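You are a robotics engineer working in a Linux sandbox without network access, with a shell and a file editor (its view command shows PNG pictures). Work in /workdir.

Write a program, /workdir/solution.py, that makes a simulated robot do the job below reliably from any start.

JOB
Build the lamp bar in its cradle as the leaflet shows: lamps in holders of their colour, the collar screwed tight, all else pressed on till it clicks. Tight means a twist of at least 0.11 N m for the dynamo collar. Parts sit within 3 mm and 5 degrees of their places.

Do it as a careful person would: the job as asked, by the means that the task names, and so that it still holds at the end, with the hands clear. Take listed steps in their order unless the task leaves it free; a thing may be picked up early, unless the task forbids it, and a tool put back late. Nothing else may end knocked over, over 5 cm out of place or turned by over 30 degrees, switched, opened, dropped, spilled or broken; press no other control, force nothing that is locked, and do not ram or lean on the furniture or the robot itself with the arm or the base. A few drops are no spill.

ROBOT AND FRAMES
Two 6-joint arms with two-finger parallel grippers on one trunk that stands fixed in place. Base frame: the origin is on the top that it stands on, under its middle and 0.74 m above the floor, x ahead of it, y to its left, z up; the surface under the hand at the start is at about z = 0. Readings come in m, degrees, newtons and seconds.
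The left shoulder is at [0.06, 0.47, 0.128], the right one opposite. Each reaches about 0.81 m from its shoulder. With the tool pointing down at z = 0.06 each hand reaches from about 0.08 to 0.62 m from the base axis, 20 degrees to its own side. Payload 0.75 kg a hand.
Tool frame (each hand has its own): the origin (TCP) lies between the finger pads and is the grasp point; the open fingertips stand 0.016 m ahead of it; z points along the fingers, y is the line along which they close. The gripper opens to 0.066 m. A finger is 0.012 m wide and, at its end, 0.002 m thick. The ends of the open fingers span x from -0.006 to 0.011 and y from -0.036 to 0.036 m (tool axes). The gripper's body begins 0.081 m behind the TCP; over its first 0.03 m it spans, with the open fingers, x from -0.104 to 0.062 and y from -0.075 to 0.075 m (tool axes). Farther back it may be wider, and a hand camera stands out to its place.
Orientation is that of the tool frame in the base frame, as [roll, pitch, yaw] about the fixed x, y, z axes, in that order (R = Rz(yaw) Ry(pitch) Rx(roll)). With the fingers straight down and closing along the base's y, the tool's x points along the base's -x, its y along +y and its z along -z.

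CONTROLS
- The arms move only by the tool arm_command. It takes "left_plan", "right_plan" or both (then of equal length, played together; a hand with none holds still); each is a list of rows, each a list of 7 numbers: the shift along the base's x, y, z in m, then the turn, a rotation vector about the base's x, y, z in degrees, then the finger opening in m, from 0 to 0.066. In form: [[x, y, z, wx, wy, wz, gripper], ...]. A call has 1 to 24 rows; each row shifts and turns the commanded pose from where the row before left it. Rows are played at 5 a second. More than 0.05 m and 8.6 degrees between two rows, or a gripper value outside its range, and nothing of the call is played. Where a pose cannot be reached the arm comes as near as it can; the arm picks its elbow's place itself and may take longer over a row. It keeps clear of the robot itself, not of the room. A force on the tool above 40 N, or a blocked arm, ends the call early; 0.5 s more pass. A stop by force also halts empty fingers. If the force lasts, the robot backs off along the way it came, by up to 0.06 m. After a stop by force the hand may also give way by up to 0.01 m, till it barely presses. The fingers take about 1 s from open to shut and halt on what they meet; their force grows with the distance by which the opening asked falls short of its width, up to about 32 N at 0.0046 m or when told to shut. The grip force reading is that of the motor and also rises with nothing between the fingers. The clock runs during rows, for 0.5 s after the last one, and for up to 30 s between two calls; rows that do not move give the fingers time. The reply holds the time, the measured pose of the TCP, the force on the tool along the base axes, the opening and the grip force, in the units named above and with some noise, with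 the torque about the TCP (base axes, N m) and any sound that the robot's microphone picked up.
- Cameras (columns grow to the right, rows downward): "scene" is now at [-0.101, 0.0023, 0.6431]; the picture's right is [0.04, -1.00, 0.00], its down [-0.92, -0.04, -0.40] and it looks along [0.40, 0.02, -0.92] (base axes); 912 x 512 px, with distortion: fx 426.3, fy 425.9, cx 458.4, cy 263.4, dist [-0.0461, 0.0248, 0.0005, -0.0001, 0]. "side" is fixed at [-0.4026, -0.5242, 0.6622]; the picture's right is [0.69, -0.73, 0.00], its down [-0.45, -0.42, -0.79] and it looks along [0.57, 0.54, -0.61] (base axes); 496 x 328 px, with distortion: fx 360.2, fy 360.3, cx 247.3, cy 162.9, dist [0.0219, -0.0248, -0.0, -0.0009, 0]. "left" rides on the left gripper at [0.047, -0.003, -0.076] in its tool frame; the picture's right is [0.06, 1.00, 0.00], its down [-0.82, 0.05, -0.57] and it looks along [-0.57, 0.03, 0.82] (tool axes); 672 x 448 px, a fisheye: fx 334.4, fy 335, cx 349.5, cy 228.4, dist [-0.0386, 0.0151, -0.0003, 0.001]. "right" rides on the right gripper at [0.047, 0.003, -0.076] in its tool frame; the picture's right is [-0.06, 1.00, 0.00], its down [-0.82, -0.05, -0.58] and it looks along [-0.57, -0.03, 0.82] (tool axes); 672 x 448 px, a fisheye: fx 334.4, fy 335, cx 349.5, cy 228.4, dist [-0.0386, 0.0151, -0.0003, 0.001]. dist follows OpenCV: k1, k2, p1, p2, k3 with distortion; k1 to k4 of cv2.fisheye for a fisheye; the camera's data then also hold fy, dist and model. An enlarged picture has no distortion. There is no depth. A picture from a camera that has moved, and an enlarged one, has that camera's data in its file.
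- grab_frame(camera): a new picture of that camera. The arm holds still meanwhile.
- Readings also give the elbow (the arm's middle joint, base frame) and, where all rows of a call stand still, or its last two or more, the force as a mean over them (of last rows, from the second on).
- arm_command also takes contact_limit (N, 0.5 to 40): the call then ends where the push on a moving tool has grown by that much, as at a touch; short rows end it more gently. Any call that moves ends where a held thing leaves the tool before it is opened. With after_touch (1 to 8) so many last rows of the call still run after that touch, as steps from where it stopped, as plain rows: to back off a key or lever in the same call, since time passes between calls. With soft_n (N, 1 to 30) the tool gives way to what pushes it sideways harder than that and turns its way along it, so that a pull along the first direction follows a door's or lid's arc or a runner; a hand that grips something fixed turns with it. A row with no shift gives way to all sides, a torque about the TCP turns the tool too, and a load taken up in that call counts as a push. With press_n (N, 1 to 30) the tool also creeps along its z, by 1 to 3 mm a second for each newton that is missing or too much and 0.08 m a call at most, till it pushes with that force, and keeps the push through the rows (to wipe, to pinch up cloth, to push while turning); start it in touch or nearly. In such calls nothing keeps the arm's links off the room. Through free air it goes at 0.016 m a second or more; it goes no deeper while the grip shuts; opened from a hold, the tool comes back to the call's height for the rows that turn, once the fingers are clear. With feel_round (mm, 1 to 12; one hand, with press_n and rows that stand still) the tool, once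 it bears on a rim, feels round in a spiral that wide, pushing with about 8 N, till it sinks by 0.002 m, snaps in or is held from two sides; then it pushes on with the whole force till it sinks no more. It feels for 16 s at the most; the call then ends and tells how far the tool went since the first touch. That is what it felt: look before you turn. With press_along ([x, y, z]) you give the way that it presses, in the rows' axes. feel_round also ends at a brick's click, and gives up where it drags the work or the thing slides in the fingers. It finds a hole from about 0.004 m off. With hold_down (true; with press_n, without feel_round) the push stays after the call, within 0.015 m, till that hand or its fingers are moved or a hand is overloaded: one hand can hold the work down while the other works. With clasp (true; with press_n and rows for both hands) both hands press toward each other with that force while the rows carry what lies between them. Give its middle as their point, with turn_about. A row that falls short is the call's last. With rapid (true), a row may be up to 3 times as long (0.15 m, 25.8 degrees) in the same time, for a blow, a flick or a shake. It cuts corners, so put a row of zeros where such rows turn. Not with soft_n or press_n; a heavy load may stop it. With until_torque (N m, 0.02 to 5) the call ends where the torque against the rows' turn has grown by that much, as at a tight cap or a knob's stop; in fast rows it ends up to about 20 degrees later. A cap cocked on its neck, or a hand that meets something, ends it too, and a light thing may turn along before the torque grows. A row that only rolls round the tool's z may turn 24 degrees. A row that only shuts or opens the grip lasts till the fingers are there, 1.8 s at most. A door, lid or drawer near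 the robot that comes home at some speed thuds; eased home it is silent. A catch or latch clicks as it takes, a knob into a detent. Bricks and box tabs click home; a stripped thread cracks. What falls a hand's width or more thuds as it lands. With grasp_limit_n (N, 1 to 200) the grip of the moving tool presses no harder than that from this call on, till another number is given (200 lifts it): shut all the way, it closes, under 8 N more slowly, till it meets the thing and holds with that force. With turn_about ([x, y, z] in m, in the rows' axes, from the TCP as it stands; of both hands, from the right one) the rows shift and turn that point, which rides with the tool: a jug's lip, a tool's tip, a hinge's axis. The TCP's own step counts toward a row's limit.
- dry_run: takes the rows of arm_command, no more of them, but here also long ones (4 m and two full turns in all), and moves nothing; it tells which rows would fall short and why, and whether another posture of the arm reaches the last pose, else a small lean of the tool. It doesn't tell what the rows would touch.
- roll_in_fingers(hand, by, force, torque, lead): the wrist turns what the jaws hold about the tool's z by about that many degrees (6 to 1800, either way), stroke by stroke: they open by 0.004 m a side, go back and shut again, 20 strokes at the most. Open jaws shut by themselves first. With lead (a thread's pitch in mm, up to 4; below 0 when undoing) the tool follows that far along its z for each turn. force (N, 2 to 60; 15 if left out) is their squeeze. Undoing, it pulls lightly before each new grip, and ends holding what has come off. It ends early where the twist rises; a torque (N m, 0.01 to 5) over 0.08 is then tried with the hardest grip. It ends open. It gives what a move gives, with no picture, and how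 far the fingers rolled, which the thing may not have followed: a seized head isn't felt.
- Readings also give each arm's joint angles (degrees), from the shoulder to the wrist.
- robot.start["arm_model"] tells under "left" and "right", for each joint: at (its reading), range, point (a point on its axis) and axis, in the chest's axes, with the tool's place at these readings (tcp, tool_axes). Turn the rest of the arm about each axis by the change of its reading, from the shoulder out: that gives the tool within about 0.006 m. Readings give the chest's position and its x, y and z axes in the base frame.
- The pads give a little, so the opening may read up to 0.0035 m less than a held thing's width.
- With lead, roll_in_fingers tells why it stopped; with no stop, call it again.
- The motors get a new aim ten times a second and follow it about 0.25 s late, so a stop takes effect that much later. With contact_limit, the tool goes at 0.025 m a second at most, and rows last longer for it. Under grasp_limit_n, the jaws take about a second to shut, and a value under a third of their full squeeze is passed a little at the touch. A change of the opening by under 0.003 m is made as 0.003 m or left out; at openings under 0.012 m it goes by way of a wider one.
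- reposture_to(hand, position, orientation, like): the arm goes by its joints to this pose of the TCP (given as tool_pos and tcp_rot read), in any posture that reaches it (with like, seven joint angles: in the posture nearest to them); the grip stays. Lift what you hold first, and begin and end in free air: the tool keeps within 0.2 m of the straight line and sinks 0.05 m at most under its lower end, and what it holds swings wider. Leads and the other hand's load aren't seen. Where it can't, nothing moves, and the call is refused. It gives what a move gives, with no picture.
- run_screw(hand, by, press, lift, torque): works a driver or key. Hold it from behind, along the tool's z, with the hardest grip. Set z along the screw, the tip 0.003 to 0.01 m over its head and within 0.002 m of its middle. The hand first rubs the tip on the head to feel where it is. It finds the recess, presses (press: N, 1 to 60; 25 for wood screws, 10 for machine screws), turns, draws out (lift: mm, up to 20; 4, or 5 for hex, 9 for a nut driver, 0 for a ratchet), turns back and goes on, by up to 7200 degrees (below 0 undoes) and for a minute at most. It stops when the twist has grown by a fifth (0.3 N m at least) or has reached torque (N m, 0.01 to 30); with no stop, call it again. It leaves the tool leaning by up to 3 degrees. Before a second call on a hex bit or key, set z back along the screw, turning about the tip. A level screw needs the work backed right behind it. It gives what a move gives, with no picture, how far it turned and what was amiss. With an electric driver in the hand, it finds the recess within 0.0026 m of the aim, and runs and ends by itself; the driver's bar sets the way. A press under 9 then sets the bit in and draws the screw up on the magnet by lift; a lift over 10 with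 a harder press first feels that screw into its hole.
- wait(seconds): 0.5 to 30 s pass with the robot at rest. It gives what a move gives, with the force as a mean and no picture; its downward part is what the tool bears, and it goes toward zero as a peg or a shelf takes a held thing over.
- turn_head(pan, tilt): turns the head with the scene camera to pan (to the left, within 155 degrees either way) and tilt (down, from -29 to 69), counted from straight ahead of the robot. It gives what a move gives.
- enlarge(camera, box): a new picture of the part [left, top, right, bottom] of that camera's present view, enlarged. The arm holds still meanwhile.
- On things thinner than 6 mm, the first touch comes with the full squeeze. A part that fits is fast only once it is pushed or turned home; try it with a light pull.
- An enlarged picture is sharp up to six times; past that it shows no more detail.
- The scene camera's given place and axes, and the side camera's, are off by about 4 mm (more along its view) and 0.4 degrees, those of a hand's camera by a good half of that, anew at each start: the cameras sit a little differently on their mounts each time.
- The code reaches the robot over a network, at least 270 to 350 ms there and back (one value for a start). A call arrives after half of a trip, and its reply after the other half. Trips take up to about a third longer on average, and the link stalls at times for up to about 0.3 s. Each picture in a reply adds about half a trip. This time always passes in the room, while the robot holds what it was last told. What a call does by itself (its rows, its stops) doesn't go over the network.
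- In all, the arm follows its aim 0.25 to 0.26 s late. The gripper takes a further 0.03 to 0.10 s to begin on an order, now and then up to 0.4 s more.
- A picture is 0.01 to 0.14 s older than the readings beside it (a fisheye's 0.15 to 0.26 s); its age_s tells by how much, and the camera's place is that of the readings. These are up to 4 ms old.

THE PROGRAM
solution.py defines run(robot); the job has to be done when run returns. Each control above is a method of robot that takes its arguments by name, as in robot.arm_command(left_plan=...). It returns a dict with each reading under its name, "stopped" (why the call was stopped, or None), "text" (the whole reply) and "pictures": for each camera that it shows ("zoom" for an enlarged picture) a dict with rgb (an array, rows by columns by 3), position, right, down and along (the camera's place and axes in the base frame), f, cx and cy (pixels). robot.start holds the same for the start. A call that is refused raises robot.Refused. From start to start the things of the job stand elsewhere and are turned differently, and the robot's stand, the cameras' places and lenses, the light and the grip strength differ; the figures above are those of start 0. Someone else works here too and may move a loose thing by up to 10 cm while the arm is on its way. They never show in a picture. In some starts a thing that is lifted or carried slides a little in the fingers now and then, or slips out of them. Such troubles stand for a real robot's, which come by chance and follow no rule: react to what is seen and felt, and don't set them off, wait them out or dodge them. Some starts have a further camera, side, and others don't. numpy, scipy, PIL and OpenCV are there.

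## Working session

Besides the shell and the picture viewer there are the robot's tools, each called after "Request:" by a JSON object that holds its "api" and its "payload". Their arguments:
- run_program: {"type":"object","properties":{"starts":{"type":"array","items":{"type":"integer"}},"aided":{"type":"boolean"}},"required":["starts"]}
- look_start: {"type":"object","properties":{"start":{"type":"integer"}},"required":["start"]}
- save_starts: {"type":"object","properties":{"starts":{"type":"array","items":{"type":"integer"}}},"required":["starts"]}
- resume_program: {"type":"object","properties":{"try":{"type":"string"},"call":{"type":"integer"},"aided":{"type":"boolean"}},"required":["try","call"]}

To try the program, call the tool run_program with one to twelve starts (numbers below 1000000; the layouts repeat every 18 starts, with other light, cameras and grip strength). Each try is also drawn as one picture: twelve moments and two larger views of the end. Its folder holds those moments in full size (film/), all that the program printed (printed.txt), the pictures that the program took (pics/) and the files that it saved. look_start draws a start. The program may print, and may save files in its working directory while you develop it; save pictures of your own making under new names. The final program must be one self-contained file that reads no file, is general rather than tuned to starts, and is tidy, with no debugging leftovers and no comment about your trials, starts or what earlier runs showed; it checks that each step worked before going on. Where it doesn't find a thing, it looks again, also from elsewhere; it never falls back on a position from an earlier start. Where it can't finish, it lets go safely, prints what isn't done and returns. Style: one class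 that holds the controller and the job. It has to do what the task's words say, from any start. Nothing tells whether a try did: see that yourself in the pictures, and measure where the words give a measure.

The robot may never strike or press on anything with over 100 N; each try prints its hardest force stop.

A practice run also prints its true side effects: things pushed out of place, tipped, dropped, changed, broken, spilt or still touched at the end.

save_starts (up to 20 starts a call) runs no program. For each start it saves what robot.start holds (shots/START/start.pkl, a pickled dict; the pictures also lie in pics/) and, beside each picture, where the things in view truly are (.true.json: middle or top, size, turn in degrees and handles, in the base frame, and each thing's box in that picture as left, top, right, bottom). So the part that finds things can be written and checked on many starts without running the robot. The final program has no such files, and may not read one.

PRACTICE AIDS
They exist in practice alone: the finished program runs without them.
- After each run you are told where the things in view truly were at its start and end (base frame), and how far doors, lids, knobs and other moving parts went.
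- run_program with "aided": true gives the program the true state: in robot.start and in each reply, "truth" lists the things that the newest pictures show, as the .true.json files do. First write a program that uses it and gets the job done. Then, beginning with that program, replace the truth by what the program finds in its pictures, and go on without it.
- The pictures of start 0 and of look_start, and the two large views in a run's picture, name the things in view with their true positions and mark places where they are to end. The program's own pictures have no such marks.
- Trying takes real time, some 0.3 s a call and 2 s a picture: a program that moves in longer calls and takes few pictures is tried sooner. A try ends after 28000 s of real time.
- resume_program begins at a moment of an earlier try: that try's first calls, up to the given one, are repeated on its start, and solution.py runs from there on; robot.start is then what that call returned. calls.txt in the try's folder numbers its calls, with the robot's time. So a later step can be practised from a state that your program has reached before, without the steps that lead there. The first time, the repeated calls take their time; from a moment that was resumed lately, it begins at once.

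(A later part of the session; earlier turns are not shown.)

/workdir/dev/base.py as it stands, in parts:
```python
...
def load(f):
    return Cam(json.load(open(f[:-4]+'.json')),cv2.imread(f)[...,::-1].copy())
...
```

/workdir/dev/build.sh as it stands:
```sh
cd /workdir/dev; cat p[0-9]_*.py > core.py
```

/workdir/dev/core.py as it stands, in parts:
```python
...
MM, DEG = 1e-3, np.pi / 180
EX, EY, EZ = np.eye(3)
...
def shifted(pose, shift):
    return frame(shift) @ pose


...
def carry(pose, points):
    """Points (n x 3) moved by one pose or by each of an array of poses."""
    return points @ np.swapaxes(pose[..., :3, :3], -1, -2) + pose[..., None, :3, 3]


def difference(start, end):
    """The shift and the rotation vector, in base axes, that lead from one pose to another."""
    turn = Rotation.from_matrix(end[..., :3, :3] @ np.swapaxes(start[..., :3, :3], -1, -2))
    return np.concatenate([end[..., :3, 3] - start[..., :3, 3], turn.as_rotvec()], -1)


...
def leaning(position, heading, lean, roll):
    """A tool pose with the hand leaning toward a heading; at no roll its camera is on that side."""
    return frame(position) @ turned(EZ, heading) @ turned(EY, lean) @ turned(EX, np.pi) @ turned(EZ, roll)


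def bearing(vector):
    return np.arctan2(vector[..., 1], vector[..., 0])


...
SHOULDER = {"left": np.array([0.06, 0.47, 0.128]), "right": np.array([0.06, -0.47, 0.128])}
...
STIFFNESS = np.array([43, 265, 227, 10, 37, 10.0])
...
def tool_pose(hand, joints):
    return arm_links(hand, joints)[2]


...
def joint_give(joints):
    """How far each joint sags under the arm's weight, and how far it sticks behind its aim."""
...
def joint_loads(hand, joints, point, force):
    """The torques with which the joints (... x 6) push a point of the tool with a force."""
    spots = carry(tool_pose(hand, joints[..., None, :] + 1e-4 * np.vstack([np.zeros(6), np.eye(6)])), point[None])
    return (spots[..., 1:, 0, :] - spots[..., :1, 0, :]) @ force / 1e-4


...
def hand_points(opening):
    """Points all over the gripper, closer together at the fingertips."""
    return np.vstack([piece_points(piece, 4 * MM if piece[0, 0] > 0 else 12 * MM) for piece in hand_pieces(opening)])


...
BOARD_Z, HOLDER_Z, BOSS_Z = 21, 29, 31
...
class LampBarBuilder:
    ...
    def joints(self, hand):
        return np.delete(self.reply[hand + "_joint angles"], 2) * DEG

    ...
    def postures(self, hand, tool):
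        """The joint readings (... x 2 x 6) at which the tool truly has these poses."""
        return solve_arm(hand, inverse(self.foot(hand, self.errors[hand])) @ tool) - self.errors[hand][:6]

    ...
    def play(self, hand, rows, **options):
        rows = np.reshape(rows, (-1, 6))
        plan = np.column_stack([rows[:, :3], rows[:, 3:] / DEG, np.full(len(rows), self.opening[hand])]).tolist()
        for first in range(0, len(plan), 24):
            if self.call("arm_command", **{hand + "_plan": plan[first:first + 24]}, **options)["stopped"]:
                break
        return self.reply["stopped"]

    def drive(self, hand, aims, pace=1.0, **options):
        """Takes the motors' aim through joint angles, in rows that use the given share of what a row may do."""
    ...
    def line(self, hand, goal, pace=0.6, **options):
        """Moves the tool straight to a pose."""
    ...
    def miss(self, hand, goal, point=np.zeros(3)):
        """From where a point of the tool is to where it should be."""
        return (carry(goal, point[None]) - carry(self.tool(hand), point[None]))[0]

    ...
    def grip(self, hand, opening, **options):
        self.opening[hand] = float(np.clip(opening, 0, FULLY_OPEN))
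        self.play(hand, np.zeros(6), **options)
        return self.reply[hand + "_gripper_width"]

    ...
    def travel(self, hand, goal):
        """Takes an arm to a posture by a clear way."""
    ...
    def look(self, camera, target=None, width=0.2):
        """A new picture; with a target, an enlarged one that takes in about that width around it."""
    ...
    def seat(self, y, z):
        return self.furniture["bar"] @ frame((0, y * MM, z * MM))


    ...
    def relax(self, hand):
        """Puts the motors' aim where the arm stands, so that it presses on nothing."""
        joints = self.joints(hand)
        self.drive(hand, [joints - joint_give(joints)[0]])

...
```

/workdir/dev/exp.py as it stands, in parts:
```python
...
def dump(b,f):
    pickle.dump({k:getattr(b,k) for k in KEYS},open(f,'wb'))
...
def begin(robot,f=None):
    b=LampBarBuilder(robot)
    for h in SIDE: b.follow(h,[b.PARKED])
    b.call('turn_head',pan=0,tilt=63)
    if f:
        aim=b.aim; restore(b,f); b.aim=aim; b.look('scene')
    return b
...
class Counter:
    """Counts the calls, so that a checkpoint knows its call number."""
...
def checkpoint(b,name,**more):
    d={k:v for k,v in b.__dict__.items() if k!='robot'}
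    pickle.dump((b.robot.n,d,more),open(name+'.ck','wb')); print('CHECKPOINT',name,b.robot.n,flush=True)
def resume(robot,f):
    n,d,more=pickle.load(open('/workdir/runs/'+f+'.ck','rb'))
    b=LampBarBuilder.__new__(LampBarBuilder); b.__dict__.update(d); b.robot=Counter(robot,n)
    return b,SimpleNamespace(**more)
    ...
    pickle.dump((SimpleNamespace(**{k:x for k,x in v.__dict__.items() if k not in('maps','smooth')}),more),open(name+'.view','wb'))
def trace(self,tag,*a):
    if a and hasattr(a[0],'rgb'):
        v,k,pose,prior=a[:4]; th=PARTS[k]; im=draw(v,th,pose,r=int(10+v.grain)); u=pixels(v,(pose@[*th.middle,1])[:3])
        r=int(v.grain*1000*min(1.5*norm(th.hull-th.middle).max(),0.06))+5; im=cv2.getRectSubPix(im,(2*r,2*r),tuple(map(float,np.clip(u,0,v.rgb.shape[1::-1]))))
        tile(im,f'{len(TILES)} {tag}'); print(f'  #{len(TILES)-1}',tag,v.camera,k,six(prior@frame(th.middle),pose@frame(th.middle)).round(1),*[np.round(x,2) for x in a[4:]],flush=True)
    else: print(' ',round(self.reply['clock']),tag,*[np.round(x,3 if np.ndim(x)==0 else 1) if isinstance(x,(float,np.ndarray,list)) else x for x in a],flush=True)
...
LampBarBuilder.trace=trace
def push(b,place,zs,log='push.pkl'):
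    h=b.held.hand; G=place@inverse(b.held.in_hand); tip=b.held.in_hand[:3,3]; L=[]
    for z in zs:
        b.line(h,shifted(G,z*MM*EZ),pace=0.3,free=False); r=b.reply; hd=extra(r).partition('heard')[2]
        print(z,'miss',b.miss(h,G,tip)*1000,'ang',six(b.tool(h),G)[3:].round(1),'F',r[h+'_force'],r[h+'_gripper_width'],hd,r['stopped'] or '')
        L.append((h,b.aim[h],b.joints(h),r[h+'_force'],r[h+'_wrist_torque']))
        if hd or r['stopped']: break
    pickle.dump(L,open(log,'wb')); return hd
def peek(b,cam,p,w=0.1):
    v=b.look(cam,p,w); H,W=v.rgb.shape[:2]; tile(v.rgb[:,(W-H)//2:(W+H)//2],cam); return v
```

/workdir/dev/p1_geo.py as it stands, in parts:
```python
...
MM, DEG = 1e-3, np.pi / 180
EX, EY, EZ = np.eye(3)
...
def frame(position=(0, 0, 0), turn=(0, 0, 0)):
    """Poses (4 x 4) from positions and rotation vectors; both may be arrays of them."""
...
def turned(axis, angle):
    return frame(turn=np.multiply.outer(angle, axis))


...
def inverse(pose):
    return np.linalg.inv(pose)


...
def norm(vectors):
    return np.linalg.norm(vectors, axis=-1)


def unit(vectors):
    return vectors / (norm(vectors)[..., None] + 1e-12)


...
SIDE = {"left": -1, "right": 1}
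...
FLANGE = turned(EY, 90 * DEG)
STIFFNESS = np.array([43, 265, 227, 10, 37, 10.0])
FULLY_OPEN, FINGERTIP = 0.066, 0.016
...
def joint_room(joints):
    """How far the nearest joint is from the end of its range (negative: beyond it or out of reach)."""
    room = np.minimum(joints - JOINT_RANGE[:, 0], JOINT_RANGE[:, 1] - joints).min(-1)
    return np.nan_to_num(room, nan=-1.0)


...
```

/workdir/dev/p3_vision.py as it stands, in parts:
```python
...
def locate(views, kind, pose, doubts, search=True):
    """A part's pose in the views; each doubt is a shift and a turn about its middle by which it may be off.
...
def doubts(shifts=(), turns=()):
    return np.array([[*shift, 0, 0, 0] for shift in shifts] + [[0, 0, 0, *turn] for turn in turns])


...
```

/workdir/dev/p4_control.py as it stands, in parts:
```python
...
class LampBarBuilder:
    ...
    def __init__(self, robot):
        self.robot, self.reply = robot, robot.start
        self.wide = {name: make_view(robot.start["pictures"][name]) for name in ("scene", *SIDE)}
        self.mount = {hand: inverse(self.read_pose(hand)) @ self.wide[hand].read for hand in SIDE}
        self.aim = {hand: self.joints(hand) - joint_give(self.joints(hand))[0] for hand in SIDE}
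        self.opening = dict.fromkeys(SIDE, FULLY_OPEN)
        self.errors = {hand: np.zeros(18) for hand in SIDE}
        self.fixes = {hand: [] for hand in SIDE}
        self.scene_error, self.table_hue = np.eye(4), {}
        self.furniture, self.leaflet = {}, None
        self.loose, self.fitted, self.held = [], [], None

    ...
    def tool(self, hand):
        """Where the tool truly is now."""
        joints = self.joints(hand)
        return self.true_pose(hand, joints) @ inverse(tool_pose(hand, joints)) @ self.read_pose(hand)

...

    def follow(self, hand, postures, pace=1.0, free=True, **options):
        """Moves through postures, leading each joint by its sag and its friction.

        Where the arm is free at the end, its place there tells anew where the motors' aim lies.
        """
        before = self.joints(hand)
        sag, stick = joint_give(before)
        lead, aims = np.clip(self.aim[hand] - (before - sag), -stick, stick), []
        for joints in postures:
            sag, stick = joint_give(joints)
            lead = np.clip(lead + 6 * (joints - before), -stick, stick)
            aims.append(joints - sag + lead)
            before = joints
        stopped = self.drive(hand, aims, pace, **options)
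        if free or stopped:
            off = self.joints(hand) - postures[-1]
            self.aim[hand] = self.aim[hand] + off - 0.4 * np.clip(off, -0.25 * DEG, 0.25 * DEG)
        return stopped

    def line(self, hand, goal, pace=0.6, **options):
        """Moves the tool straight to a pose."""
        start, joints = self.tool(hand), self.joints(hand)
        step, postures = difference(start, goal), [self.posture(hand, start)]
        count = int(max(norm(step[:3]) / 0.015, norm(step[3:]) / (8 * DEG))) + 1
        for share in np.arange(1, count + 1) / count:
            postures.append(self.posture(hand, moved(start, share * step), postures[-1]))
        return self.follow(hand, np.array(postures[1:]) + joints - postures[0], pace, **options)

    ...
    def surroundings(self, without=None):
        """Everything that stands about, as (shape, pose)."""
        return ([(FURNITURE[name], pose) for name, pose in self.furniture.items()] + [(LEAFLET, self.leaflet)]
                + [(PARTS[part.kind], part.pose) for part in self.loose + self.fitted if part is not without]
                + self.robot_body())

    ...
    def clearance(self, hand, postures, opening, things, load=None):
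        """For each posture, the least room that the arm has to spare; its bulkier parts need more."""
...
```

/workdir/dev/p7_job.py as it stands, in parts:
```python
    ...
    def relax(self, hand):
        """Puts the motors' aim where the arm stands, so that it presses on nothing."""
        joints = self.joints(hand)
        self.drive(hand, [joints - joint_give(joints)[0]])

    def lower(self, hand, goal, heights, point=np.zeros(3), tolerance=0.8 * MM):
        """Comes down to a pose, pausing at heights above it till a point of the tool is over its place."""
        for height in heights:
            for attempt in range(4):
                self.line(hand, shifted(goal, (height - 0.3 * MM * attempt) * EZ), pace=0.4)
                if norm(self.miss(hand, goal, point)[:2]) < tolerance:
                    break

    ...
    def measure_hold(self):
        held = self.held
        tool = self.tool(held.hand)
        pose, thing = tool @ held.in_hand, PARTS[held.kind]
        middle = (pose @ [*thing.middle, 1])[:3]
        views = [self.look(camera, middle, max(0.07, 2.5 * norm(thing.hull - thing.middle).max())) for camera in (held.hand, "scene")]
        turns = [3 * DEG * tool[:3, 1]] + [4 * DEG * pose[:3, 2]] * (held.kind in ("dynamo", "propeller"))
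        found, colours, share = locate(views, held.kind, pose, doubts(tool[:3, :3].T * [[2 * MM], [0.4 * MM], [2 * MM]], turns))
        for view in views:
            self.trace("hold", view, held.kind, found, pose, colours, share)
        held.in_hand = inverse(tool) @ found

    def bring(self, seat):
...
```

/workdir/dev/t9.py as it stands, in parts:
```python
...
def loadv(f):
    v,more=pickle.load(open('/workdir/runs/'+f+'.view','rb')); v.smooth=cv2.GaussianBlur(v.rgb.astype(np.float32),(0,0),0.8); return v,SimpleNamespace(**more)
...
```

View /tmp/a.png

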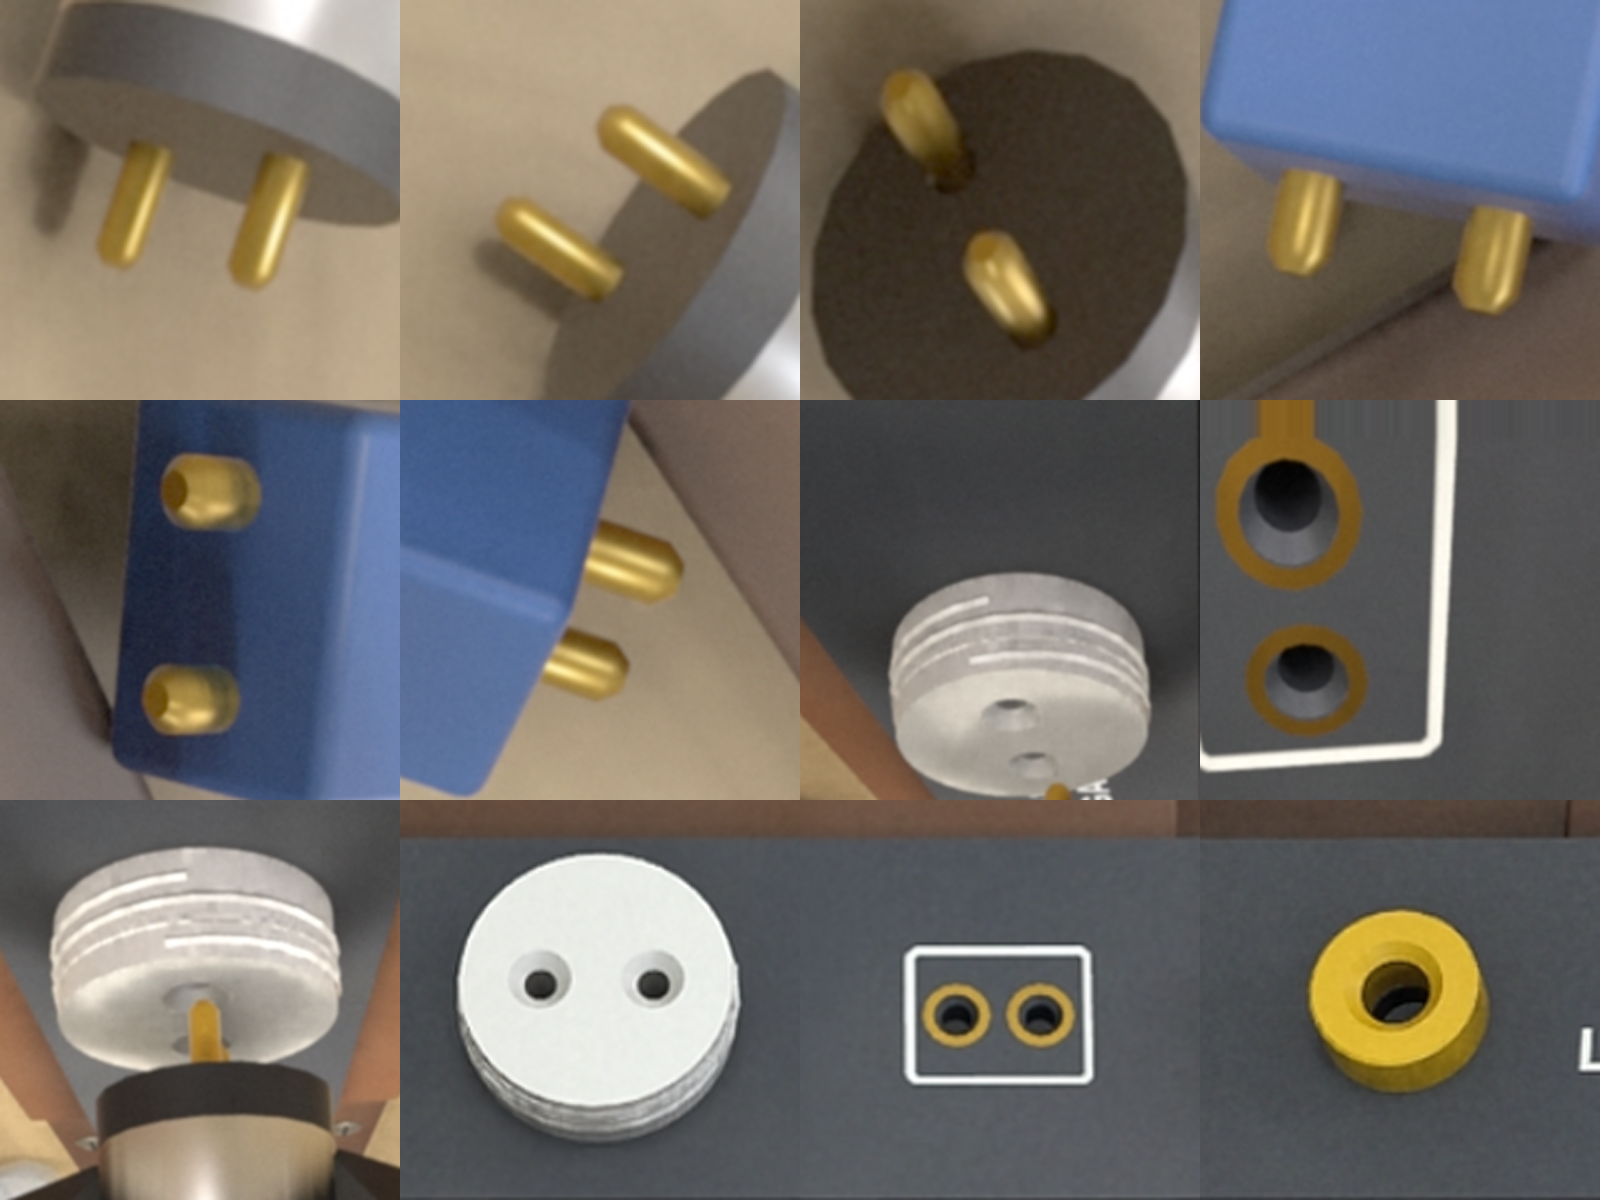

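```bash
cd /workdir/dev
cat > ../solution.py <<'E'
import sys; sys.path.insert(0,'/workdir/dev')
from exp import *
def run(robot):
    b=begin(Counter(robot),'/workdir/runs/011_start0/state.pkl'); h='left'; log=[]; rng=np.random.default_rng(0)
    b.opening[h]=0
    for hd,lean,roll in (0,45,0),(60,40,180),(-60,45,90),(0,0,0):
        p=np.array([0.06,0.19,0.04]); T=leaning(p,bearing(SHOULDER[h]-p)+hd*DEG,lean*DEG,roll*DEG)
        qs=b.postures(h,T); q=qs[np.argmin(abs(qs[:,3]))]
        try: b.travel(h,q)
        except Trouble as e: print(e); continue
        z=carry(T,hand_points(0.0))[:,2].min(); T=shifted(T,-z*EZ); b.line(h,T,pace=0.3,free=False); tip=np.array([0,0,0.016])
        q0=b.joints(h); a0=b.aim[h].copy(); L=[]
        for F in [(0,0,-8),(0,0,-16),(0,0,-26),(6,0,-24),(0,6,-24),(-6,0,-24),(0,-6,-24),(0,0,-24),(0,0,-12),(0,0,-4)]:
            aim=a0+joint_loads(h,q0,tip,np.array(F,float))/STIFFNESS
            b.drive(h,[aim],pace=0.3); b.play(h,np.zeros((3,6))); r=b.reply
            L.append((b.aim[h],b.joints(h),r[h+'_force'],r[h+'_wrist_torque'])); print(F,r[h+'_force'],r[h+'_wrist_torque'],b.miss(h,T,tip)*1000,r['stopped'])
        log.append(L); b.line(h,shifted(T,0.04*EZ))
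    pickle.dump(log,open('log.pkl','wb'))
E
```

```text
(no output)
```

Request:
{"api": "run_program", "payload": {"starts": [0]}}

```text
start 0: the program ran to its end; ended at 161 s after 100 calls; force stops 2, the hardest at 49 N; side effects: none; picture: runs/016_start0/film.png
truly, at the start (base frame, m): dynamo middle [0.286, -0.333, 0.012], turned -116.0 degrees; dynamo collar middle [0.322, -0.232, 0.021], turned 105.0 degrees; blinker block middle [0.218, -0.125, 0.012], turned 50.0 degrees; red lamp middle [0.377, -0.019, 0.007], turned -158.0 degrees; green lamp middle [0.383, 0.028, 0.007], turned -51.0 degrees; yellow lamp middle [0.305, 0.321, 0.013], turned 18.0 degrees; yellow lamp middle [0.379, 0.221, 0.007], turned 155.0 degrees; green lamp middle [0.319, 0.383, 0.007], turned -101.0 degrees; red lamp middle [0.239, 0.114, 0.007], turned -145.0 degrees; lamp lens middle [0.378, 0.094, 0.012], turned -107.0 degrees; lamp lens middle [0.144, 0.267, 0.012], turned 90.0 degrees; lamp lens middle [0.239, 0.441, 0.012], turned -38.0 degrees; lamp lens middle [0.256, 0.374, 0.012], turned -89.0 degrees; lamp lens middle [0.368, 0.437, 0.012], turned -124.0 degrees; lamp lens middle [0.23, 0.203, 0.012], turned 125.0 degrees; propeller middle [0.047, -0.3, 0.008], turned -71.0 degrees
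truly, at the end (base frame, m): dynamo middle [0.286, -0.333, 0.012], turned -116.0 degrees; dynamo collar middle [0.322, -0.232, 0.021], turned 105.0 degrees; blinker block middle [0.218, -0.125, 0.012], turned 50.0 degrees; red lamp middle [0.377, -0.019, 0.007], turned -158.0 degrees; green lamp middle [0.383, 0.028, 0.007], turned -51.0 degrees; yellow lamp middle [0.305, 0.321, 0.013], turned 18.0 degrees; yellow lamp middle [0.379, 0.221, 0.007], turned 155.0 degrees; green lamp middle [0.319, 0.383, 0.007], turned -101.0 degrees; red lamp middle [0.239, 0.114, 0.007], turned -145.0 degrees; lamp lens middle [0.378, 0.094, 0.012], turned -107.0 degrees; lamp lens middle [0.15, 0.268, 0.012], turned -165.0 degrees; lamp lens middle [0.239, 0.441, 0.012], turned -38.0 degrees; lamp lens middle [0.256, 0.374, 0.012], turned -89.0 degrees; lamp lens middle [0.368, 0.437, 0.012], turned -124.0 degrees; lamp lens middle [0.23, 0.203, 0.012], turned 125.0 degrees; propeller middle [0.047, -0.3, 0.008], turned -71.0 degrees
 0, -24) [2.9, -13.3, 17.8] [-0.65, 0.01, 0.0] [-0.94 -1.35 -0.97] None
(0, 0, -12) [0.9, -6.3, 13.1] [-0.01, -0.07, -0.01] [-0.63 -1.31 -1.02] None
(0, 0, -4) [2.0, 1.3, 6.9] [0.02, -0.05, -0.01] [-0.2  -1.41 -1.24] None
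(0, 0, -8) [2.5, -4.8, 13.2] [-0.17, -0.24, -0.08] [ 1.34 -0.31  2.59] None
(0, 0, -16) [8.2, -9.6, 28.1] [-0.25, -0.47, -0.33] [ 1.29 -0.43  2.76] None
(0, 0, -26) [-0.8, -1.0, 0.3] [-0.02, 0.12, 0.02] [2.9  0.77 2.13] None
(6, 0, -24) [-1.2, -0.9, 1.0] [0.03, 0.12, 0.0] [-13.92  -0.07  -2.36] None
(0, 6, -24) [4.2, -4.7, 4.1] [-0.1, -0.08, -0.14] [ -7.3  -10.39   2.46] None
(-6, 0, -24) [4.6, -0.6, 3.2] [0.01, -0.2, 0.16] [ 6.53 -0.26  2.6 ] None
(0, -6, -24) [-1.2, 1.1, 0.7] [0.01, -0.06, 0.06] [ 3.5  16.47 -5.64] None
(0, 0, -24) [0.5, 1.4, 1.5] [-0.04, 0.07, -0.08] [1.58 2.69 0.2 ] None
(0, 0, -12) [-0.3, -1.3, -2.7] [-0.02, 0.12, 0.04] [-4.65 12.74 -8.15] None
(0, 0, -4) [-0.1, 0.5, -4.3] [-0.04, 0.12, 0.02] [ -9.06  21.05 -15.82] None
(0, 0, -8) [-1.5, 0.1, 2.1] [0.09, -0.12, 0.02] [  2.9    7.78 -11.36] None
(0, 0, -16) [-3.6, -1.1, 17.5] [1.04, -1.32, 0.21] [ 1.12  1.64 -8.36] None
(0, 0, -26) [-8.0, -1.8, 27.5] [1.49, -2.58, 0.43] [-0.78 -8.26 -2.65] None
(6, 0, -24) [-5.5, 1.6, 32.1] [2.16, -2.75, 0.5] [-18.28  -2.94  -2.87] None
(0, 6, -24) [-1.5, -5.2, 24.6] [1.21, -2.41, -0.21] [ -6.71 -18.54   0.61] None
(-6, 0, -24) [-3.7, -1.8, 12.0] [0.52, -1.23, 0.12] [ 10.94 -14.51  -0.88] None
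(0, -6, -24) [-6.4, 1.3, 10.3] [0.69, -0.88, 0.33] [-1.15  3.61 -3.04] None
(0, 0, -24) [-6.1, -2.3, 15.0] [0.79, -1.33, 0.12] [-0.19 -7.99 -0.17] None
(0, 0, -12) [-0.8, -0.5, 1.4] [0.0, -0.09, 0.01] [-1.02  2.14 -7.31] None
(0, 0, -4) [1.5, -1.0, -1.1] [-0.01, 0.03, -0.1] [  2.03  11.92 -14.6 ] None
(0, 0, -8) [-0.5, 1.0, 9.5] [-0.11, -0.03, 0.02] [ 0.83 -1.84  0.97] None
(0, 0, -16) [-1.0, -2.4, 17.5] [0.1, -0.06, 0.04] [ 0.75 -1.81  1.07] None
(0, 0, -26) [-1.5, -1.8, 22.9] [-0.03, 0.01, -0.02] [ 0.6  -1.79  1.06] None
(6, 0, -24) [-18.8, 1.1, 25.3] [-0.15, 0.48, 0.19] [-1.11 -1.45  1.07] None
(0, 6, -24) [-1.3, -11.6, 15.4] [-0.46, -0.06, 0.04] [-0.19 -3.22  1.17] None
(-6, 0, -24) [16.3, -1.2, 20.1] [0.06, -0.41, -0.03] [ 2.25 -3.28  1.17] None
(0, -6, -24) [-0.1, 9.6, 33.2] [0.57, 0.02, 0.25] [ 0.95 -3.26  1.37] None
(0, 0, -24) [-1.1, -0.9, 20.0] [-0.04, -0.06, 0.12] [ 1.03 -3.24  1.37] None
(0, 0, -12) [-1.0, -2.8, 5.4] [-0.2, 0.01, 0.05] [ 1.12 -3.7   1.27] None
(0, 0, -4) [-0.9, 0.8, 3.2] [-0.12, -0.04, 0.04] [ 1.1  -3.7   1.28] None
```

```bash
cd /workdir/dev; head -12 ../runs/016_start0/printed.txt; cat > t11.py <<'E'
from exp import *
log=pickle.load(open('/workdir/runs/016_start0/log.pkl','rb'))
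log=[[('left',)+x for x in L] for L in log]+[pickle.load(open('/workdir/runs/015_start0/push.pkl','rb'))]
def jac(h,q): 
    T=tool_pose(h,q+1e-5*np.vstack([np.zeros(6),np.eye(6)])); return difference(T[0],T[1:])/1e-5
for n,L in enumerate(log):
    if n==1: L=L[:2]
    X=np.array([a-q for h,a,q,F,M in L]); Y=np.array([-jac(h,q)@np.append(F,M) for h,a,q,F,M in L])
    if len(L)<3: continue
    out=[]
    for j in range(6):
        A=np.c_[X[:,j],np.ones(len(X))]; c,*_=np.linalg.lstsq(A,Y[:,j],rcond=None); out.append(f'{c[0]:.1f}(r{np.ptp(X[:,j])/DEG:.1f} e{np.std(A@c-Y[:,j])/abs(c[0])/DEG:.2f} o{-c[1]/c[0]/DEG:.2f})')
    print(n,(L[0][2]/DEG).round(),*out)
E
python t11.py
```

```text
(0, 0, -8) [1.5, -5.5, 6.2] [-0.26, 0.0, -0.01] [-0.84  0.86 -1.63] None
(0, 0, -16) [2.2, -10.0, 10.2] [-0.47, 0.0, 0.0] [-0.75 -0.55 -1.4 ] None
(0, 0, -26) [2.9, -17.3, 17.0] [-0.75, -0.05, -0.04] [-1.16 -1.22 -1.  ] None
(6, 0, -24) [-9.1, -10.8, 20.9] [-0.65, 0.14, -0.03] [-1.43 -1.   -1.01] None
(0, 6, -24) [1.3, -19.8, 19.0] [-0.85, -0.16, 0.04] [-1.28 -1.24 -0.98] None
(-6, 0, -24) [13.6, -10.0, 23.4] [-0.51, -0.33, 0.15] [-0.68 -1.49 -0.84] None
(0, -6, -24) [3.6, -5.1, 23.1] [-0.06, -0.02, -0.02] [-0.88 -1.34 -0.89] None
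(0, 0, -24) [2.9, -13.3, 17.8] [-0.65, 0.01, 0.0] [-0.94 -1.35 -0.97] None
(0, 0, -12) [0.9, -6.3, 13.1] [-0.01, -0.07, -0.01] [-0.63 -1.31 -1.02] None
(0, 0, -4) [2.0, 1.3, 6.9] [0.02, -0.05, -0.01] [-0.2  -1.41 -1.24] None
(0, 0, -8) [2.5, -4.8, 13.2] [-0.17, -0.24, -0.08] [ 1.34 -0.31  2.59] None
(0, 0, -16) [8.2, -9.6, 28.1] [-0.25, -0.47, -0.33] [ 1.29 -0.43  2.76] None
0 [ 91.  -8. 165.   4. -20.  -1.] 62.2(r5.7 e0.33 o-0.58) 171.9(r2.2 e0.21 o0.23) 278.3(r2.6 e0.10 o0.08) -3.0(r3.3 e6.19 o-2.69) 67.9(r4.3 e0.61 o-1.90) -1.0(r2.6 e3.01 o2.80)
2 [ 60.   5. 144.  66.  53. 128.] 63.7(r1.3 e0.26 o-0.55) 162.9(r2.5 e0.23 o1.95) 188.1(r1.7 e0.17 o0.74) 48.2(r1.1 e0.22 o-3.88) 37.7(r2.3 e0.56 o-2.06) 31.8(r1.2 e0.23 o-0.32)
3 [ 90.   1. 134.   2.  46.   1.] 86.6(r6.2 e0.08 o-0.22) 243.5(r1.2 e0.25 o-0.19) 191.7(r2.1 e0.19 o-0.71) 51.8(r6.2 e0.13 o-0.06) 91.3(r3.1 e0.23 o-0.02) 16.1(r0.5 e0.25 o-0.28)
4 [ 71.  17. 118. -66. -17.  57.] 45.7(r0.7 e0.28 o-0.12) 236.1(r2.2 e0.11 o-0.66) 281.1(r0.9 e0.08 o-0.07) 5.4(r2.7 e1.45 o3.65) 79.9(r1.3 e0.27 o-0.35) 0.6(r2.6 e4.50 o2.13)
```

```bash
cd /workdir/dev; cat > ../solution.py <<'E'
import sys; sys.path.insert(0,'/workdir/dev')
from exp import *
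def run(robot):
    b=begin(Counter(robot),'/workdir/runs/011_start0/state.pkl'); h='left'; log=[]
    for lean,roll in (20,0),(0,90):
        b.opening[h]=0.045
        p=b.seat(0,39.5)[:3,3]; T=leaning(p,90*DEG,lean*DEG,roll*DEG); T=shifted(T,p-T[:3,3]-0.016*T[:3,2]-0.016*EZ)
        if roll: T=shifted(leaning(b.seat(-20,34)[:3,3],90*DEG,0,0),0*EZ); b.opening[h]=0.06
        q=b.postures(h,shifted(T,0.04*EZ))[0]; b.travel(h,q); b.line(h,shifted(T,0.01*EZ)); b.line(h,T,pace=0.3); print(b.grip(h,0),b.joints(h)/DEG)
        q0=b.joints(h); a0=q0-joint_give(q0)[0]+joint_loads(h,q0,np.zeros(3),np.array([0,0,-6.]))/STIFFNESS; L=[]
        for j,s in enumerate([3,1.2,1.2,3,2,3]):
            for sg in 1,-1:
                b.drive(h,[a0+np.eye(6)[j]*s*sg*DEG],pace=0.3); b.play(h,np.zeros((2,6))); r=b.reply
                L.append((b.aim[h],b.joints(h),r[h+'_force'],r[h+'_wrist_torque']))
        log.append(L); b.relax(h); b.grip(h,0.06); b.line(h,shifted(T,0.04*EZ)); break
    pickle.dump(log,open('log.pkl','wb'))
    def jac(h,q): 
        T=tool_pose(h,q+1e-5*np.vstack([np.zeros(6),np.eye(6)])); return difference(T[0],T[1:])/1e-5
    for L in log:
        X=np.array([a-q for a,q,F,M in L]); Y=np.array([-jac(h,q)@np.append(F,M) for a,q,F,M in L])
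        for j in range(6): print(j,(Y[2*j]-Y[2*j+1]),(X[2*j]-X[2*j+1])/DEG,(Y[2*j,j]-Y[2*j+1,j])/(X[2*j,j]-X[2*j+1,j]))
E
```

```text
(no output)
```

Request:
{"api": "run_program", "payload": {"starts": [0]}}

```text
start 0: the program ran to its end; ended at 50 s after 35 calls; force stops 0; side effects: none; picture: runs/017_start0/film.png
truly, at the start (base frame, m): dynamo middle [0.286, -0.333, 0.012], turned -116.0 degrees; dynamo collar middle [0.322, -0.232, 0.021], turned 105.0 degrees; blinker block middle [0.218, -0.125, 0.012], turned 50.0 degrees; red lamp middle [0.377, -0.019, 0.007], turned -158.0 degrees; green lamp middle [0.383, 0.028, 0.007], turned -51.0 degrees; yellow lamp middle [0.305, 0.321, 0.013], turned 18.0 degrees; yellow lamp middle [0.379, 0.221, 0.007], turned 155.0 degrees; green lamp middle [0.319, 0.383, 0.007], turned -101.0 degrees; red lamp middle [0.239, 0.114, 0.007], turned -145.0 degrees; lamp lens middle [0.378, 0.094, 0.012], turned -107.0 degrees; lamp lens middle [0.144, 0.267, 0.012], turned 90.0 degrees; lamp lens middle [0.239, 0.441, 0.012], turned -38.0 degrees; lamp lens middle [0.256, 0.374, 0.012], turned -89.0 degrees; lamp lens middle [0.368, 0.437, 0.012], turned -124.0 degrees; lamp lens middle [0.23, 0.203, 0.012], turned 125.0 degrees; propeller middle [0.047, -0.3, 0.008], turned -71.0 degrees
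truly, at the end (base frame, m): dynamo middle [0.286, -0.333, 0.012], turned -116.0 degrees; dynamo collar middle [0.322, -0.232, 0.021], turned 105.0 degrees; blinker block middle [0.218, -0.125, 0.012], turned 50.0 degrees; red lamp middle [0.377, -0.019, 0.007], turned -158.0 degrees; green lamp middle [0.383, 0.028, 0.007], turned -51.0 degrees; yellow lamp middle [0.305, 0.321, 0.013], turned 18.0 degrees; yellow lamp middle [0.379, 0.221, 0.007], turned 155.0 degrees; green lamp middle [0.319, 0.383, 0.007], turned -101.0 degrees; red lamp middle [0.239, 0.114, 0.007], turned -145.0 degrees; lamp lens middle [0.378, 0.094, 0.012], turned -107.0 degrees; lamp lens middle [0.144, 0.267, 0.012], turned 90.0 degrees; lamp lens middle [0.239, 0.441, 0.012], turned -38.0 degrees; lamp lens middle [0.256, 0.374, 0.012], turned -89.0 degrees; lamp lens middle [0.368, 0.437, 0.012], turned -124.0 degrees; lamp lens middle [0.23, 0.203, 0.012], turned 125.0 degrees; propeller middle [0.047, -0.3, 0.008], turned -71.0 degrees
0.0411 [ 72.   14.8 111.6  11.6  35.9 -24.9]
0 [ 7.13  1.76  1.47  1.18  0.76 -0.71] [ 5.7  0.   0.   0.7  0.1 -0.5] 71.68007053401912
1 [-0.16  5.75  0.8  -0.11 -1.15 -0.11] [ 0.1  2.   0.  -0.1  0.2  0. ] 164.7875716869582
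2 [-0.09  2.1   5.81 -0.24  2.98  0.08] [-0.1  0.3  1.5  0.1  1.6 -0.1] 221.77456698339154
3 [2.68 0.33 0.43 1.64 0.11 0.94] [ 1.2 -0.1  0.1  1.8 -0.2  1.3] 52.26050383122097
4 [ 0.05 -1.8   3.45  0.19  3.08  0.23] [-0.1  0.   0.6  0.7  2.6 -0.3] 67.81690175256824
5 [-0.55 -1.55 -0.8   0.9   0.11  1.09] [-0.3  0.   0.   1.3  0.4  1.5] 41.45805681114543
```

```bash
cd /workdir/dev; cat > t11.py <<'E'
from exp import *
log=pickle.load(open('/workdir/runs/016_start0/log.pkl','rb')); log=[log[0],log[2],log[3]]+pickle.load(open('/workdir/runs/017_start0/log.pkl','rb'))
log=[[('left',)+x for x in L] for L in log]+[pickle.load(open('/workdir/runs/015_start0/push.pkl','rb'))]
def jac(h,q): 
    T=tool_pose(h,q+1e-5*np.vstack([np.zeros(6),np.eye(6)])); return difference(T[0],T[1:])/1e-5
D=[]
for n,L in enumerate(log):
    X=np.array([a-q for h,a,q,F,M in L]); Y=np.array([-jac(h,q)@np.append(F,M) for h,a,q,F,M in L])
    for i in range(1,len(L)): D.append((n,jac(L[i][0],L[i][2]).T,X[i]-X[i-1],Y[i]-Y[i-1],L[i][1]-L[i-1][1]))
S=np.array([1e3]*3+[1/DEG/0.25]*3)
def res(c): return np.concatenate([J@(y*c-x)*S for n,J,x,y,_ in D])
c=least_squares(res,1/np.array([70,200,220,50,80,30.]),loss='soft_l1',x_scale=0.01).x; print(1/c)
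for (n,J,x,y,da),r in zip(D,res(c).reshape(-1,6)):
    if n in(2,3): print(n,(J@da*S*[1,1,1,.25,.25,.25]).round(1),(r*[1,1,1,.25,.25,.25]).round(1))
E
python t11.py
```

```text
[ 78.37 269.48 233.62  52.91  86.53  31.56]
2 [ 0.4  3.8 -3.8  0.9 -0.1 -0.1] [ 0.2  3.9 -1.5  0.7  0.   0. ]
2 [ 0.5  4.8 -4.7  1.1 -0.1 -0.1] [ 0.5 -2.7  2.3 -0.6 -0.1  0.3]
2 [23.6 -1.5  1.  -0.3 -3.7 -1.6] [ 1.2 -0.7 -0.7  0.   0.1  0. ]
2 [-23.8  12.1  -2.7   2.9   3.7   1.5] [-1.1  1.7  0.7  0.2 -0.2 -0.5]
2 [-23.2 -12.5   3.6  -2.8   3.7   1.8] [-1.8 -0.3  0.8  0.1  0.2  0.3]
2 [ 23.7 -12.    2.7  -2.8  -3.7  -1.5] [-0.3  1.5 -2.5 -0.   0.2 -0.1]
2 [-0.1 12.  -3.   2.8 -0.  -0.1] [ 1.2 -2.   2.5 -0.7 -0.2  0.2]
2 [-0.6 -5.8  5.6 -1.3  0.2  0.1] [ 0.2  2.6 -0.2  0.6 -0.  -0.2]
2 [-0.4 -3.8  3.8 -0.9  0.1  0.1] [ 0.2 -2.7 -0.6 -0.5 -0.1 -0. ]
3 [44.3 11.9  0.  -0.   0.   6. ] [-1.  -4.4  5.  -0.9 -0.6 -0. ]
3 [-22.8  -4.1  -9.2   1.1   0.4  -3. ] [ 1.   2.4 -0.1 -0.   0.3  0. ]
3 [ 1.2 -3.6 18.3 -2.3 -0.7 -0. ] [-3.1  2.4 -5.9  1.4  0.7 -0.2]
3 [ -2.9   9.1 -15.6   2.3   0.7   0. ] [ 2.4 -4.8  7.7 -1.5 -0.7  0.4]
3 [  4.7 -14.6  12.7  -2.3  -0.7  -0. ] [ 0.1 -1.1  1.2 -0.5  0.   0.1]
3 [-7.9  4.6 -5.2  0.4  2.7  1.8] [-5.   2.9 -4.3  1.2  0.3 -0.7]
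3 [11.2  4.6 -1.5  1.4 -4.6 -3.6] [ 6.   0.3  1.6 -0.4 -0.3  0.4]
3 [-8.6  3.5 -1.1  1.1  3.1  1.5] [-1.6 -0.1 -0.3 -0.  -0.3 -0.1]
3 [  6.1 -11.8   4.2  -3.6  -1.6   0.6] [-0.4  0.6 -2.1  0.5  0.4 -0.3]
3 [-3.   6.  -2.   1.8  1.8  2.5] [ 1.1 -2.7  4.3 -1.  -0.4  0.3]
3 [ 0.   0.   0.  -0.1 -2.  -5.7] [-2.4  2.2 -3.7  0.7  0.4 -0.4]
```

```bash
cd /workdir/dev
sed -i 's/STIFFNESS = np.array(\[43, 265, 227, 10, 37, 10.0\])/STIFFNESS = np.array([80, 265, 227, 52, 87, 30.0])/' p1_geo.py
python - <<'E'
s=open('p4_control.py').read()
a=s.index('    def follow('); b=s.index('    def line(')
s=s[:a]+'''    def follow(self, hand, postures, pace=1.0, strain=0):
        """Moves through postures, leading each joint by its sag, its friction and at the end a strain.

        Without strain the arm is taken to be free, so its place at the end tells anew where the aim lies.
        """
        before = self.joints(hand)
        sag, stick = joint_give(before)
        lead, aims = np.clip(self.aim[hand] - self.strain[hand] - (before - sag), -stick, stick), []
        for joints, share in zip(postures, np.arange(1, len(postures) + 1) / len(postures)):
            sag, stick = joint_give(joints)
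            lead = np.clip(lead + 6 * (joints - before), -stick, stick)
            aims.append(joints - sag + lead + share * strain + (1 - share) * self.strain[hand])
            before = joints
        stopped, self.strain[hand] = self.drive(hand, aims, pace), strain
        if stopped or not np.any(strain):
            off = self.joints(hand) - postures[-1]
            self.aim[hand] = self.aim[hand] - strain + off - 0.4 * np.clip(off, -0.25 * DEG, 0.25 * DEG)
            self.strain[hand] = 0
        return stopped

'''+s[b:]
s=s.replace('''        self.opening = dict.fromkeys(SIDE, FULLY_OPEN)
''','''        self.opening, self.strain = dict.fromkeys(SIDE, FULLY_OPEN), dict.fromkeys(SIDE, 0)
''')
s=s.replace("def line(self, hand, goal, pace=0.6, **options):","def line(self, hand, goal, pace=0.6, strain=0):").replace("postures[0], pace, **options)","postures[0], pace, strain)")
open('p4_control.py','w').write(s)
s=open('p7_job.py').read()
s=s.replace('''    def trace(self''','''    def bear(self, goal, force):
        """Aims the held part at a pose and pushes it straight down with a force; tells what was heard."""
        hand, in_hand = self.held.hand, self.held.in_hand
        strain = joint_loads(hand, self.joints(hand), in_hand[:3, 3], -force * EZ) / STIFFNESS
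        self.line(hand, goal @ inverse(in_hand), pace=0.15, strain=strain)
        heard = self.reply["text"].partition("heard:")[2].split("\\n")[0]
        self.trace("bear", force, difference(goal, self.tool(hand) @ in_hand) / ([MM] * 3 + [DEG] * 3),
                   self.reply[hand + "_force"], self.reply[hand + "_gripper_width"] / MM, heard)
        return heard

    def show_pins(self):
        """Turns the held part's pins toward the head's camera and measures how they are turned about its axis."""
        held, eye = self.held, self.wide["scene"].pose[:3, 3]
        spot = self.seat(0, 200)[:3, 3] + [0.02, -0.12 * SIDE[held.hand], 0]
        poses = (frame(spot) @ turned(EZ, bearing(spot - eye)) @ turned(EY, np.arccos(unit(spot - eye)[2]))
                 @ np.array([frame(turn=35 * DEG * way) @ turned(EZ, roll * DEG)
                             for way in circle(8) for roll in range(0, 360, 30)]))
        postures = self.postures(held.hand, poses @ inverse(held.in_hand)).reshape(-1, 6)
        postures = postures[joint_room(postures) > 5 * DEG]
        postures = postures[self.clearance(held.hand, postures, 0.03, self.surroundings()) > 0.02]
        self.travel(held.hand, postures[np.argmin(norm(postures - self.joints(held.hand)))])
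        pose = self.tool(held.hand) @ held.in_hand
        view = self.look("scene", pose[:3, 3], 0.06)
        found, colours, share = locate([view], held.kind, pose, doubts(view.pose[:3, :2].T * 2 * MM, [25 * DEG * pose[:3, 2]]))
        self.trace("pins", view, held.kind, found, pose, colours, share)
        held.in_hand = held.in_hand @ turned(EZ, difference(pose, found)[3:] @ pose[:3, 2])

    def trace(self''')
s=s.replace('''+ [4 * DEG * pose[:3, 2]] * (held.kind in ("dynamo", "propeller"))''','''+ [4 * DEG * pose[:3, 2]] * (held.kind == "propeller")''')
s=s.replace('''        self.drive(hand, [joints - joint_give(joints)[0]])
''','''        self.drive(hand, [joints - joint_give(joints)[0]])
        self.strain[hand] = 0
''')
open('p7_job.py','w').write(s)
s=open('exp.py').read()
a=s.index('def push('); b=s.index('def peek')
s=s[:a]+'''def push(b,place,Fs):
    for F in Fs:
        z=(b.tool(b.held.hand)@b.held.in_hand)[2,3]-place[2,3]
        if b.bear(shifted(place,max(z-3*MM,0)*EZ),F): return True
'''+s[b:]
s=s.replace("b.robot=Counter(robot,n)","b.robot=Counter(robot,n); b.__dict__.setdefault('strain',dict.fromkeys(SIDE,0))")
open('exp.py','w').write(s)
E
sh build.sh; cat > ../solution.py <<'E'
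import sys; sys.path.insert(0,'/workdir/dev')
from exp import *
def run(robot):
    b,m=resume(robot,'015_start0/a'); h=b.held.hand; S=b.seat(0,BOSS_Z)
    b.show_pins(); print(b.joints(h)/DEG); place=b.bring(S)
    checkpoint(b,'a',place=place)
    b.lower(h,place@inverse(b.held.in_hand),[0.014,0.011],b.held.in_hand[:3,3],0.6*MM)
    peek(b,h,S[:3,3]); peek(b,'scene',S[:3,3])
    push(b,place,[1,3,5,8,11,14,17,20,24,28])
    peek(b,h,S[:3,3]); peek(b,'scene',S[:3,3])
    checkpoint(b,'b',place=place)
E
```

```text
(no output)
```

Request:
{"api": "resume_program", "payload": {"try": "015_start0", "call": 15}}

```text
start 0: the program ran to its end; ended at 63 s after 27 calls; force stops 0; side effects: nl dynamo is still touched; picture: runs/018_start0/film.png
truly, at the start (base frame, m): dynamo middle [0.286, -0.333, 0.012], turned -116.0 degrees; dynamo collar middle [0.322, -0.232, 0.021], turned 105.0 degrees; blinker block middle [0.218, -0.125, 0.012], turned 50.0 degrees; red lamp middle [0.377, -0.019, 0.007], turned -158.0 degrees; green lamp middle [0.383, 0.028, 0.007], turned -51.0 degrees; yellow lamp middle [0.305, 0.321, 0.013], turned 18.0 degrees; yellow lamp middle [0.379, 0.221, 0.007], turned 155.0 degrees; green lamp middle [0.319, 0.383, 0.007], turned -101.0 degrees; red lamp middle [0.239, 0.114, 0.007], turned -145.0 degrees; lamp lens middle [0.378, 0.094, 0.012], turned -107.0 degrees; lamp lens middle [0.144, 0.267, 0.012], turned 90.0 degrees; lamp lens middle [0.239, 0.441, 0.012], turned -38.0 degrees; lamp lens middle [0.256, 0.374, 0.012], turned -89.0 degrees; lamp lens middle [0.368, 0.437, 0.012], turned -124.0 degrees; lamp lens middle [0.23, 0.203, 0.012], turned 125.0 degrees; propeller middle [0.047, -0.3, 0.008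], turned -71.0 degrees
truly, at the end (base frame, m): dynamo middle [0.168, 0.027, 0.062], turned -93.0 degrees; dynamo collar middle [0.322, -0.232, 0.021], turned 105.0 degrees; blinker block middle [0.218, -0.125, 0.012], turned 50.0 degrees; red lamp middle [0.377, -0.019, 0.007], turned -158.0 degrees; green lamp middle [0.383, 0.028, 0.007], turned -51.0 degrees; yellow lamp middle [0.305, 0.321, 0.013], turned 18.0 degrees; yellow lamp middle [0.379, 0.221, 0.007], turned 155.0 degrees; green lamp middle [0.319, 0.383, 0.007], turned -101.0 degrees; red lamp middle [0.239, 0.114, 0.007], turned -145.0 degrees; lamp lens middle [0.378, 0.094, 0.012], turned -107.0 degrees; lamp lens middle [0.144, 0.267, 0.012], turned 90.0 degrees; lamp lens middle [0.239, 0.441, 0.012], turned -38.0 degrees; lamp lens middle [0.256, 0.374, 0.012], turned -89.0 degrees; lamp lens middle [0.368, 0.437, 0.012], turned -124.0 degrees; lamp lens middle [0.23, 0.203, 0.012], turned 125.0 degrees; propeller middle [0.047, -0.3, 0.008], turned -71.0 degrees
  #0 pins scene dynamo [-1.5  2.2 -0.8 10.1 -9.7 -6.9] 0.23 0.26
[ 50.6  -3.5 149.4 -37.5 -66.5 143.4]
  33 bring 0.666 [ 78.4  17.2 120.1  22.4 -11.3 -16.5]
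  #1 hold right dynamo [-0.5  0.6  0.8 -1.3  0.3  0. ] 0.31 0.27
  #2 hold scene dynamo [-0.5  0.6  0.8 -1.3  0.3  0. ] 0.31 0.27
CHECKPOINT a 20
  52 bear 1 [ 1.2  0.3  2.1  0.2 -0.5  0.2] [-1.5 -1.6  4.6] 22.9 
  53 bear 3 [ 1.3  0.7  3.   0.4 -0.4  0.2] [-0.3  1.5  6.7] 22.9 
  54 bear 5 [ 1.4  0.6  2.9  0.5 -0.1 -0.1] [ 0.6 -0.9  9.5] 22.9 
  55 bear 8 [ 1.4  0.6  3.   0.4 -0.2 -0.1] [ 1.5 -1.   8.7] 22.9 
  56 bear 11 [ 1.4  0.5  2.8  0.4 -0.2 -0.3] [ 0.5  1.  14.9] 22.9 
  57 bear 14 [ 1.2  0.5  3.   0.4 -0.3  0.2] [ 1.7  0.2 17.9] 22.9 
  58 bear 17 [ 1.4  0.4  2.8  0.4 -0.4  0.3] [-0.2 -1.3 18.6] 22.9 
  59 bear 20 [ 1.5  0.4  2.9  0.1 -0.2  0.2] [-0.7 -8.6 24.2] 22.9 
  61 bear 24 [ 1.3  0.   2.7  0.  -0.3 -0.1] [ 0.8  0.1 27.7] 22.9 
  62 bear 28 [ 1.1 -0.5  2.6  0.2  0.1 -0.2] [ 2.  -2.5 32.6] 22.9 
CHECKPOINT b 42
```

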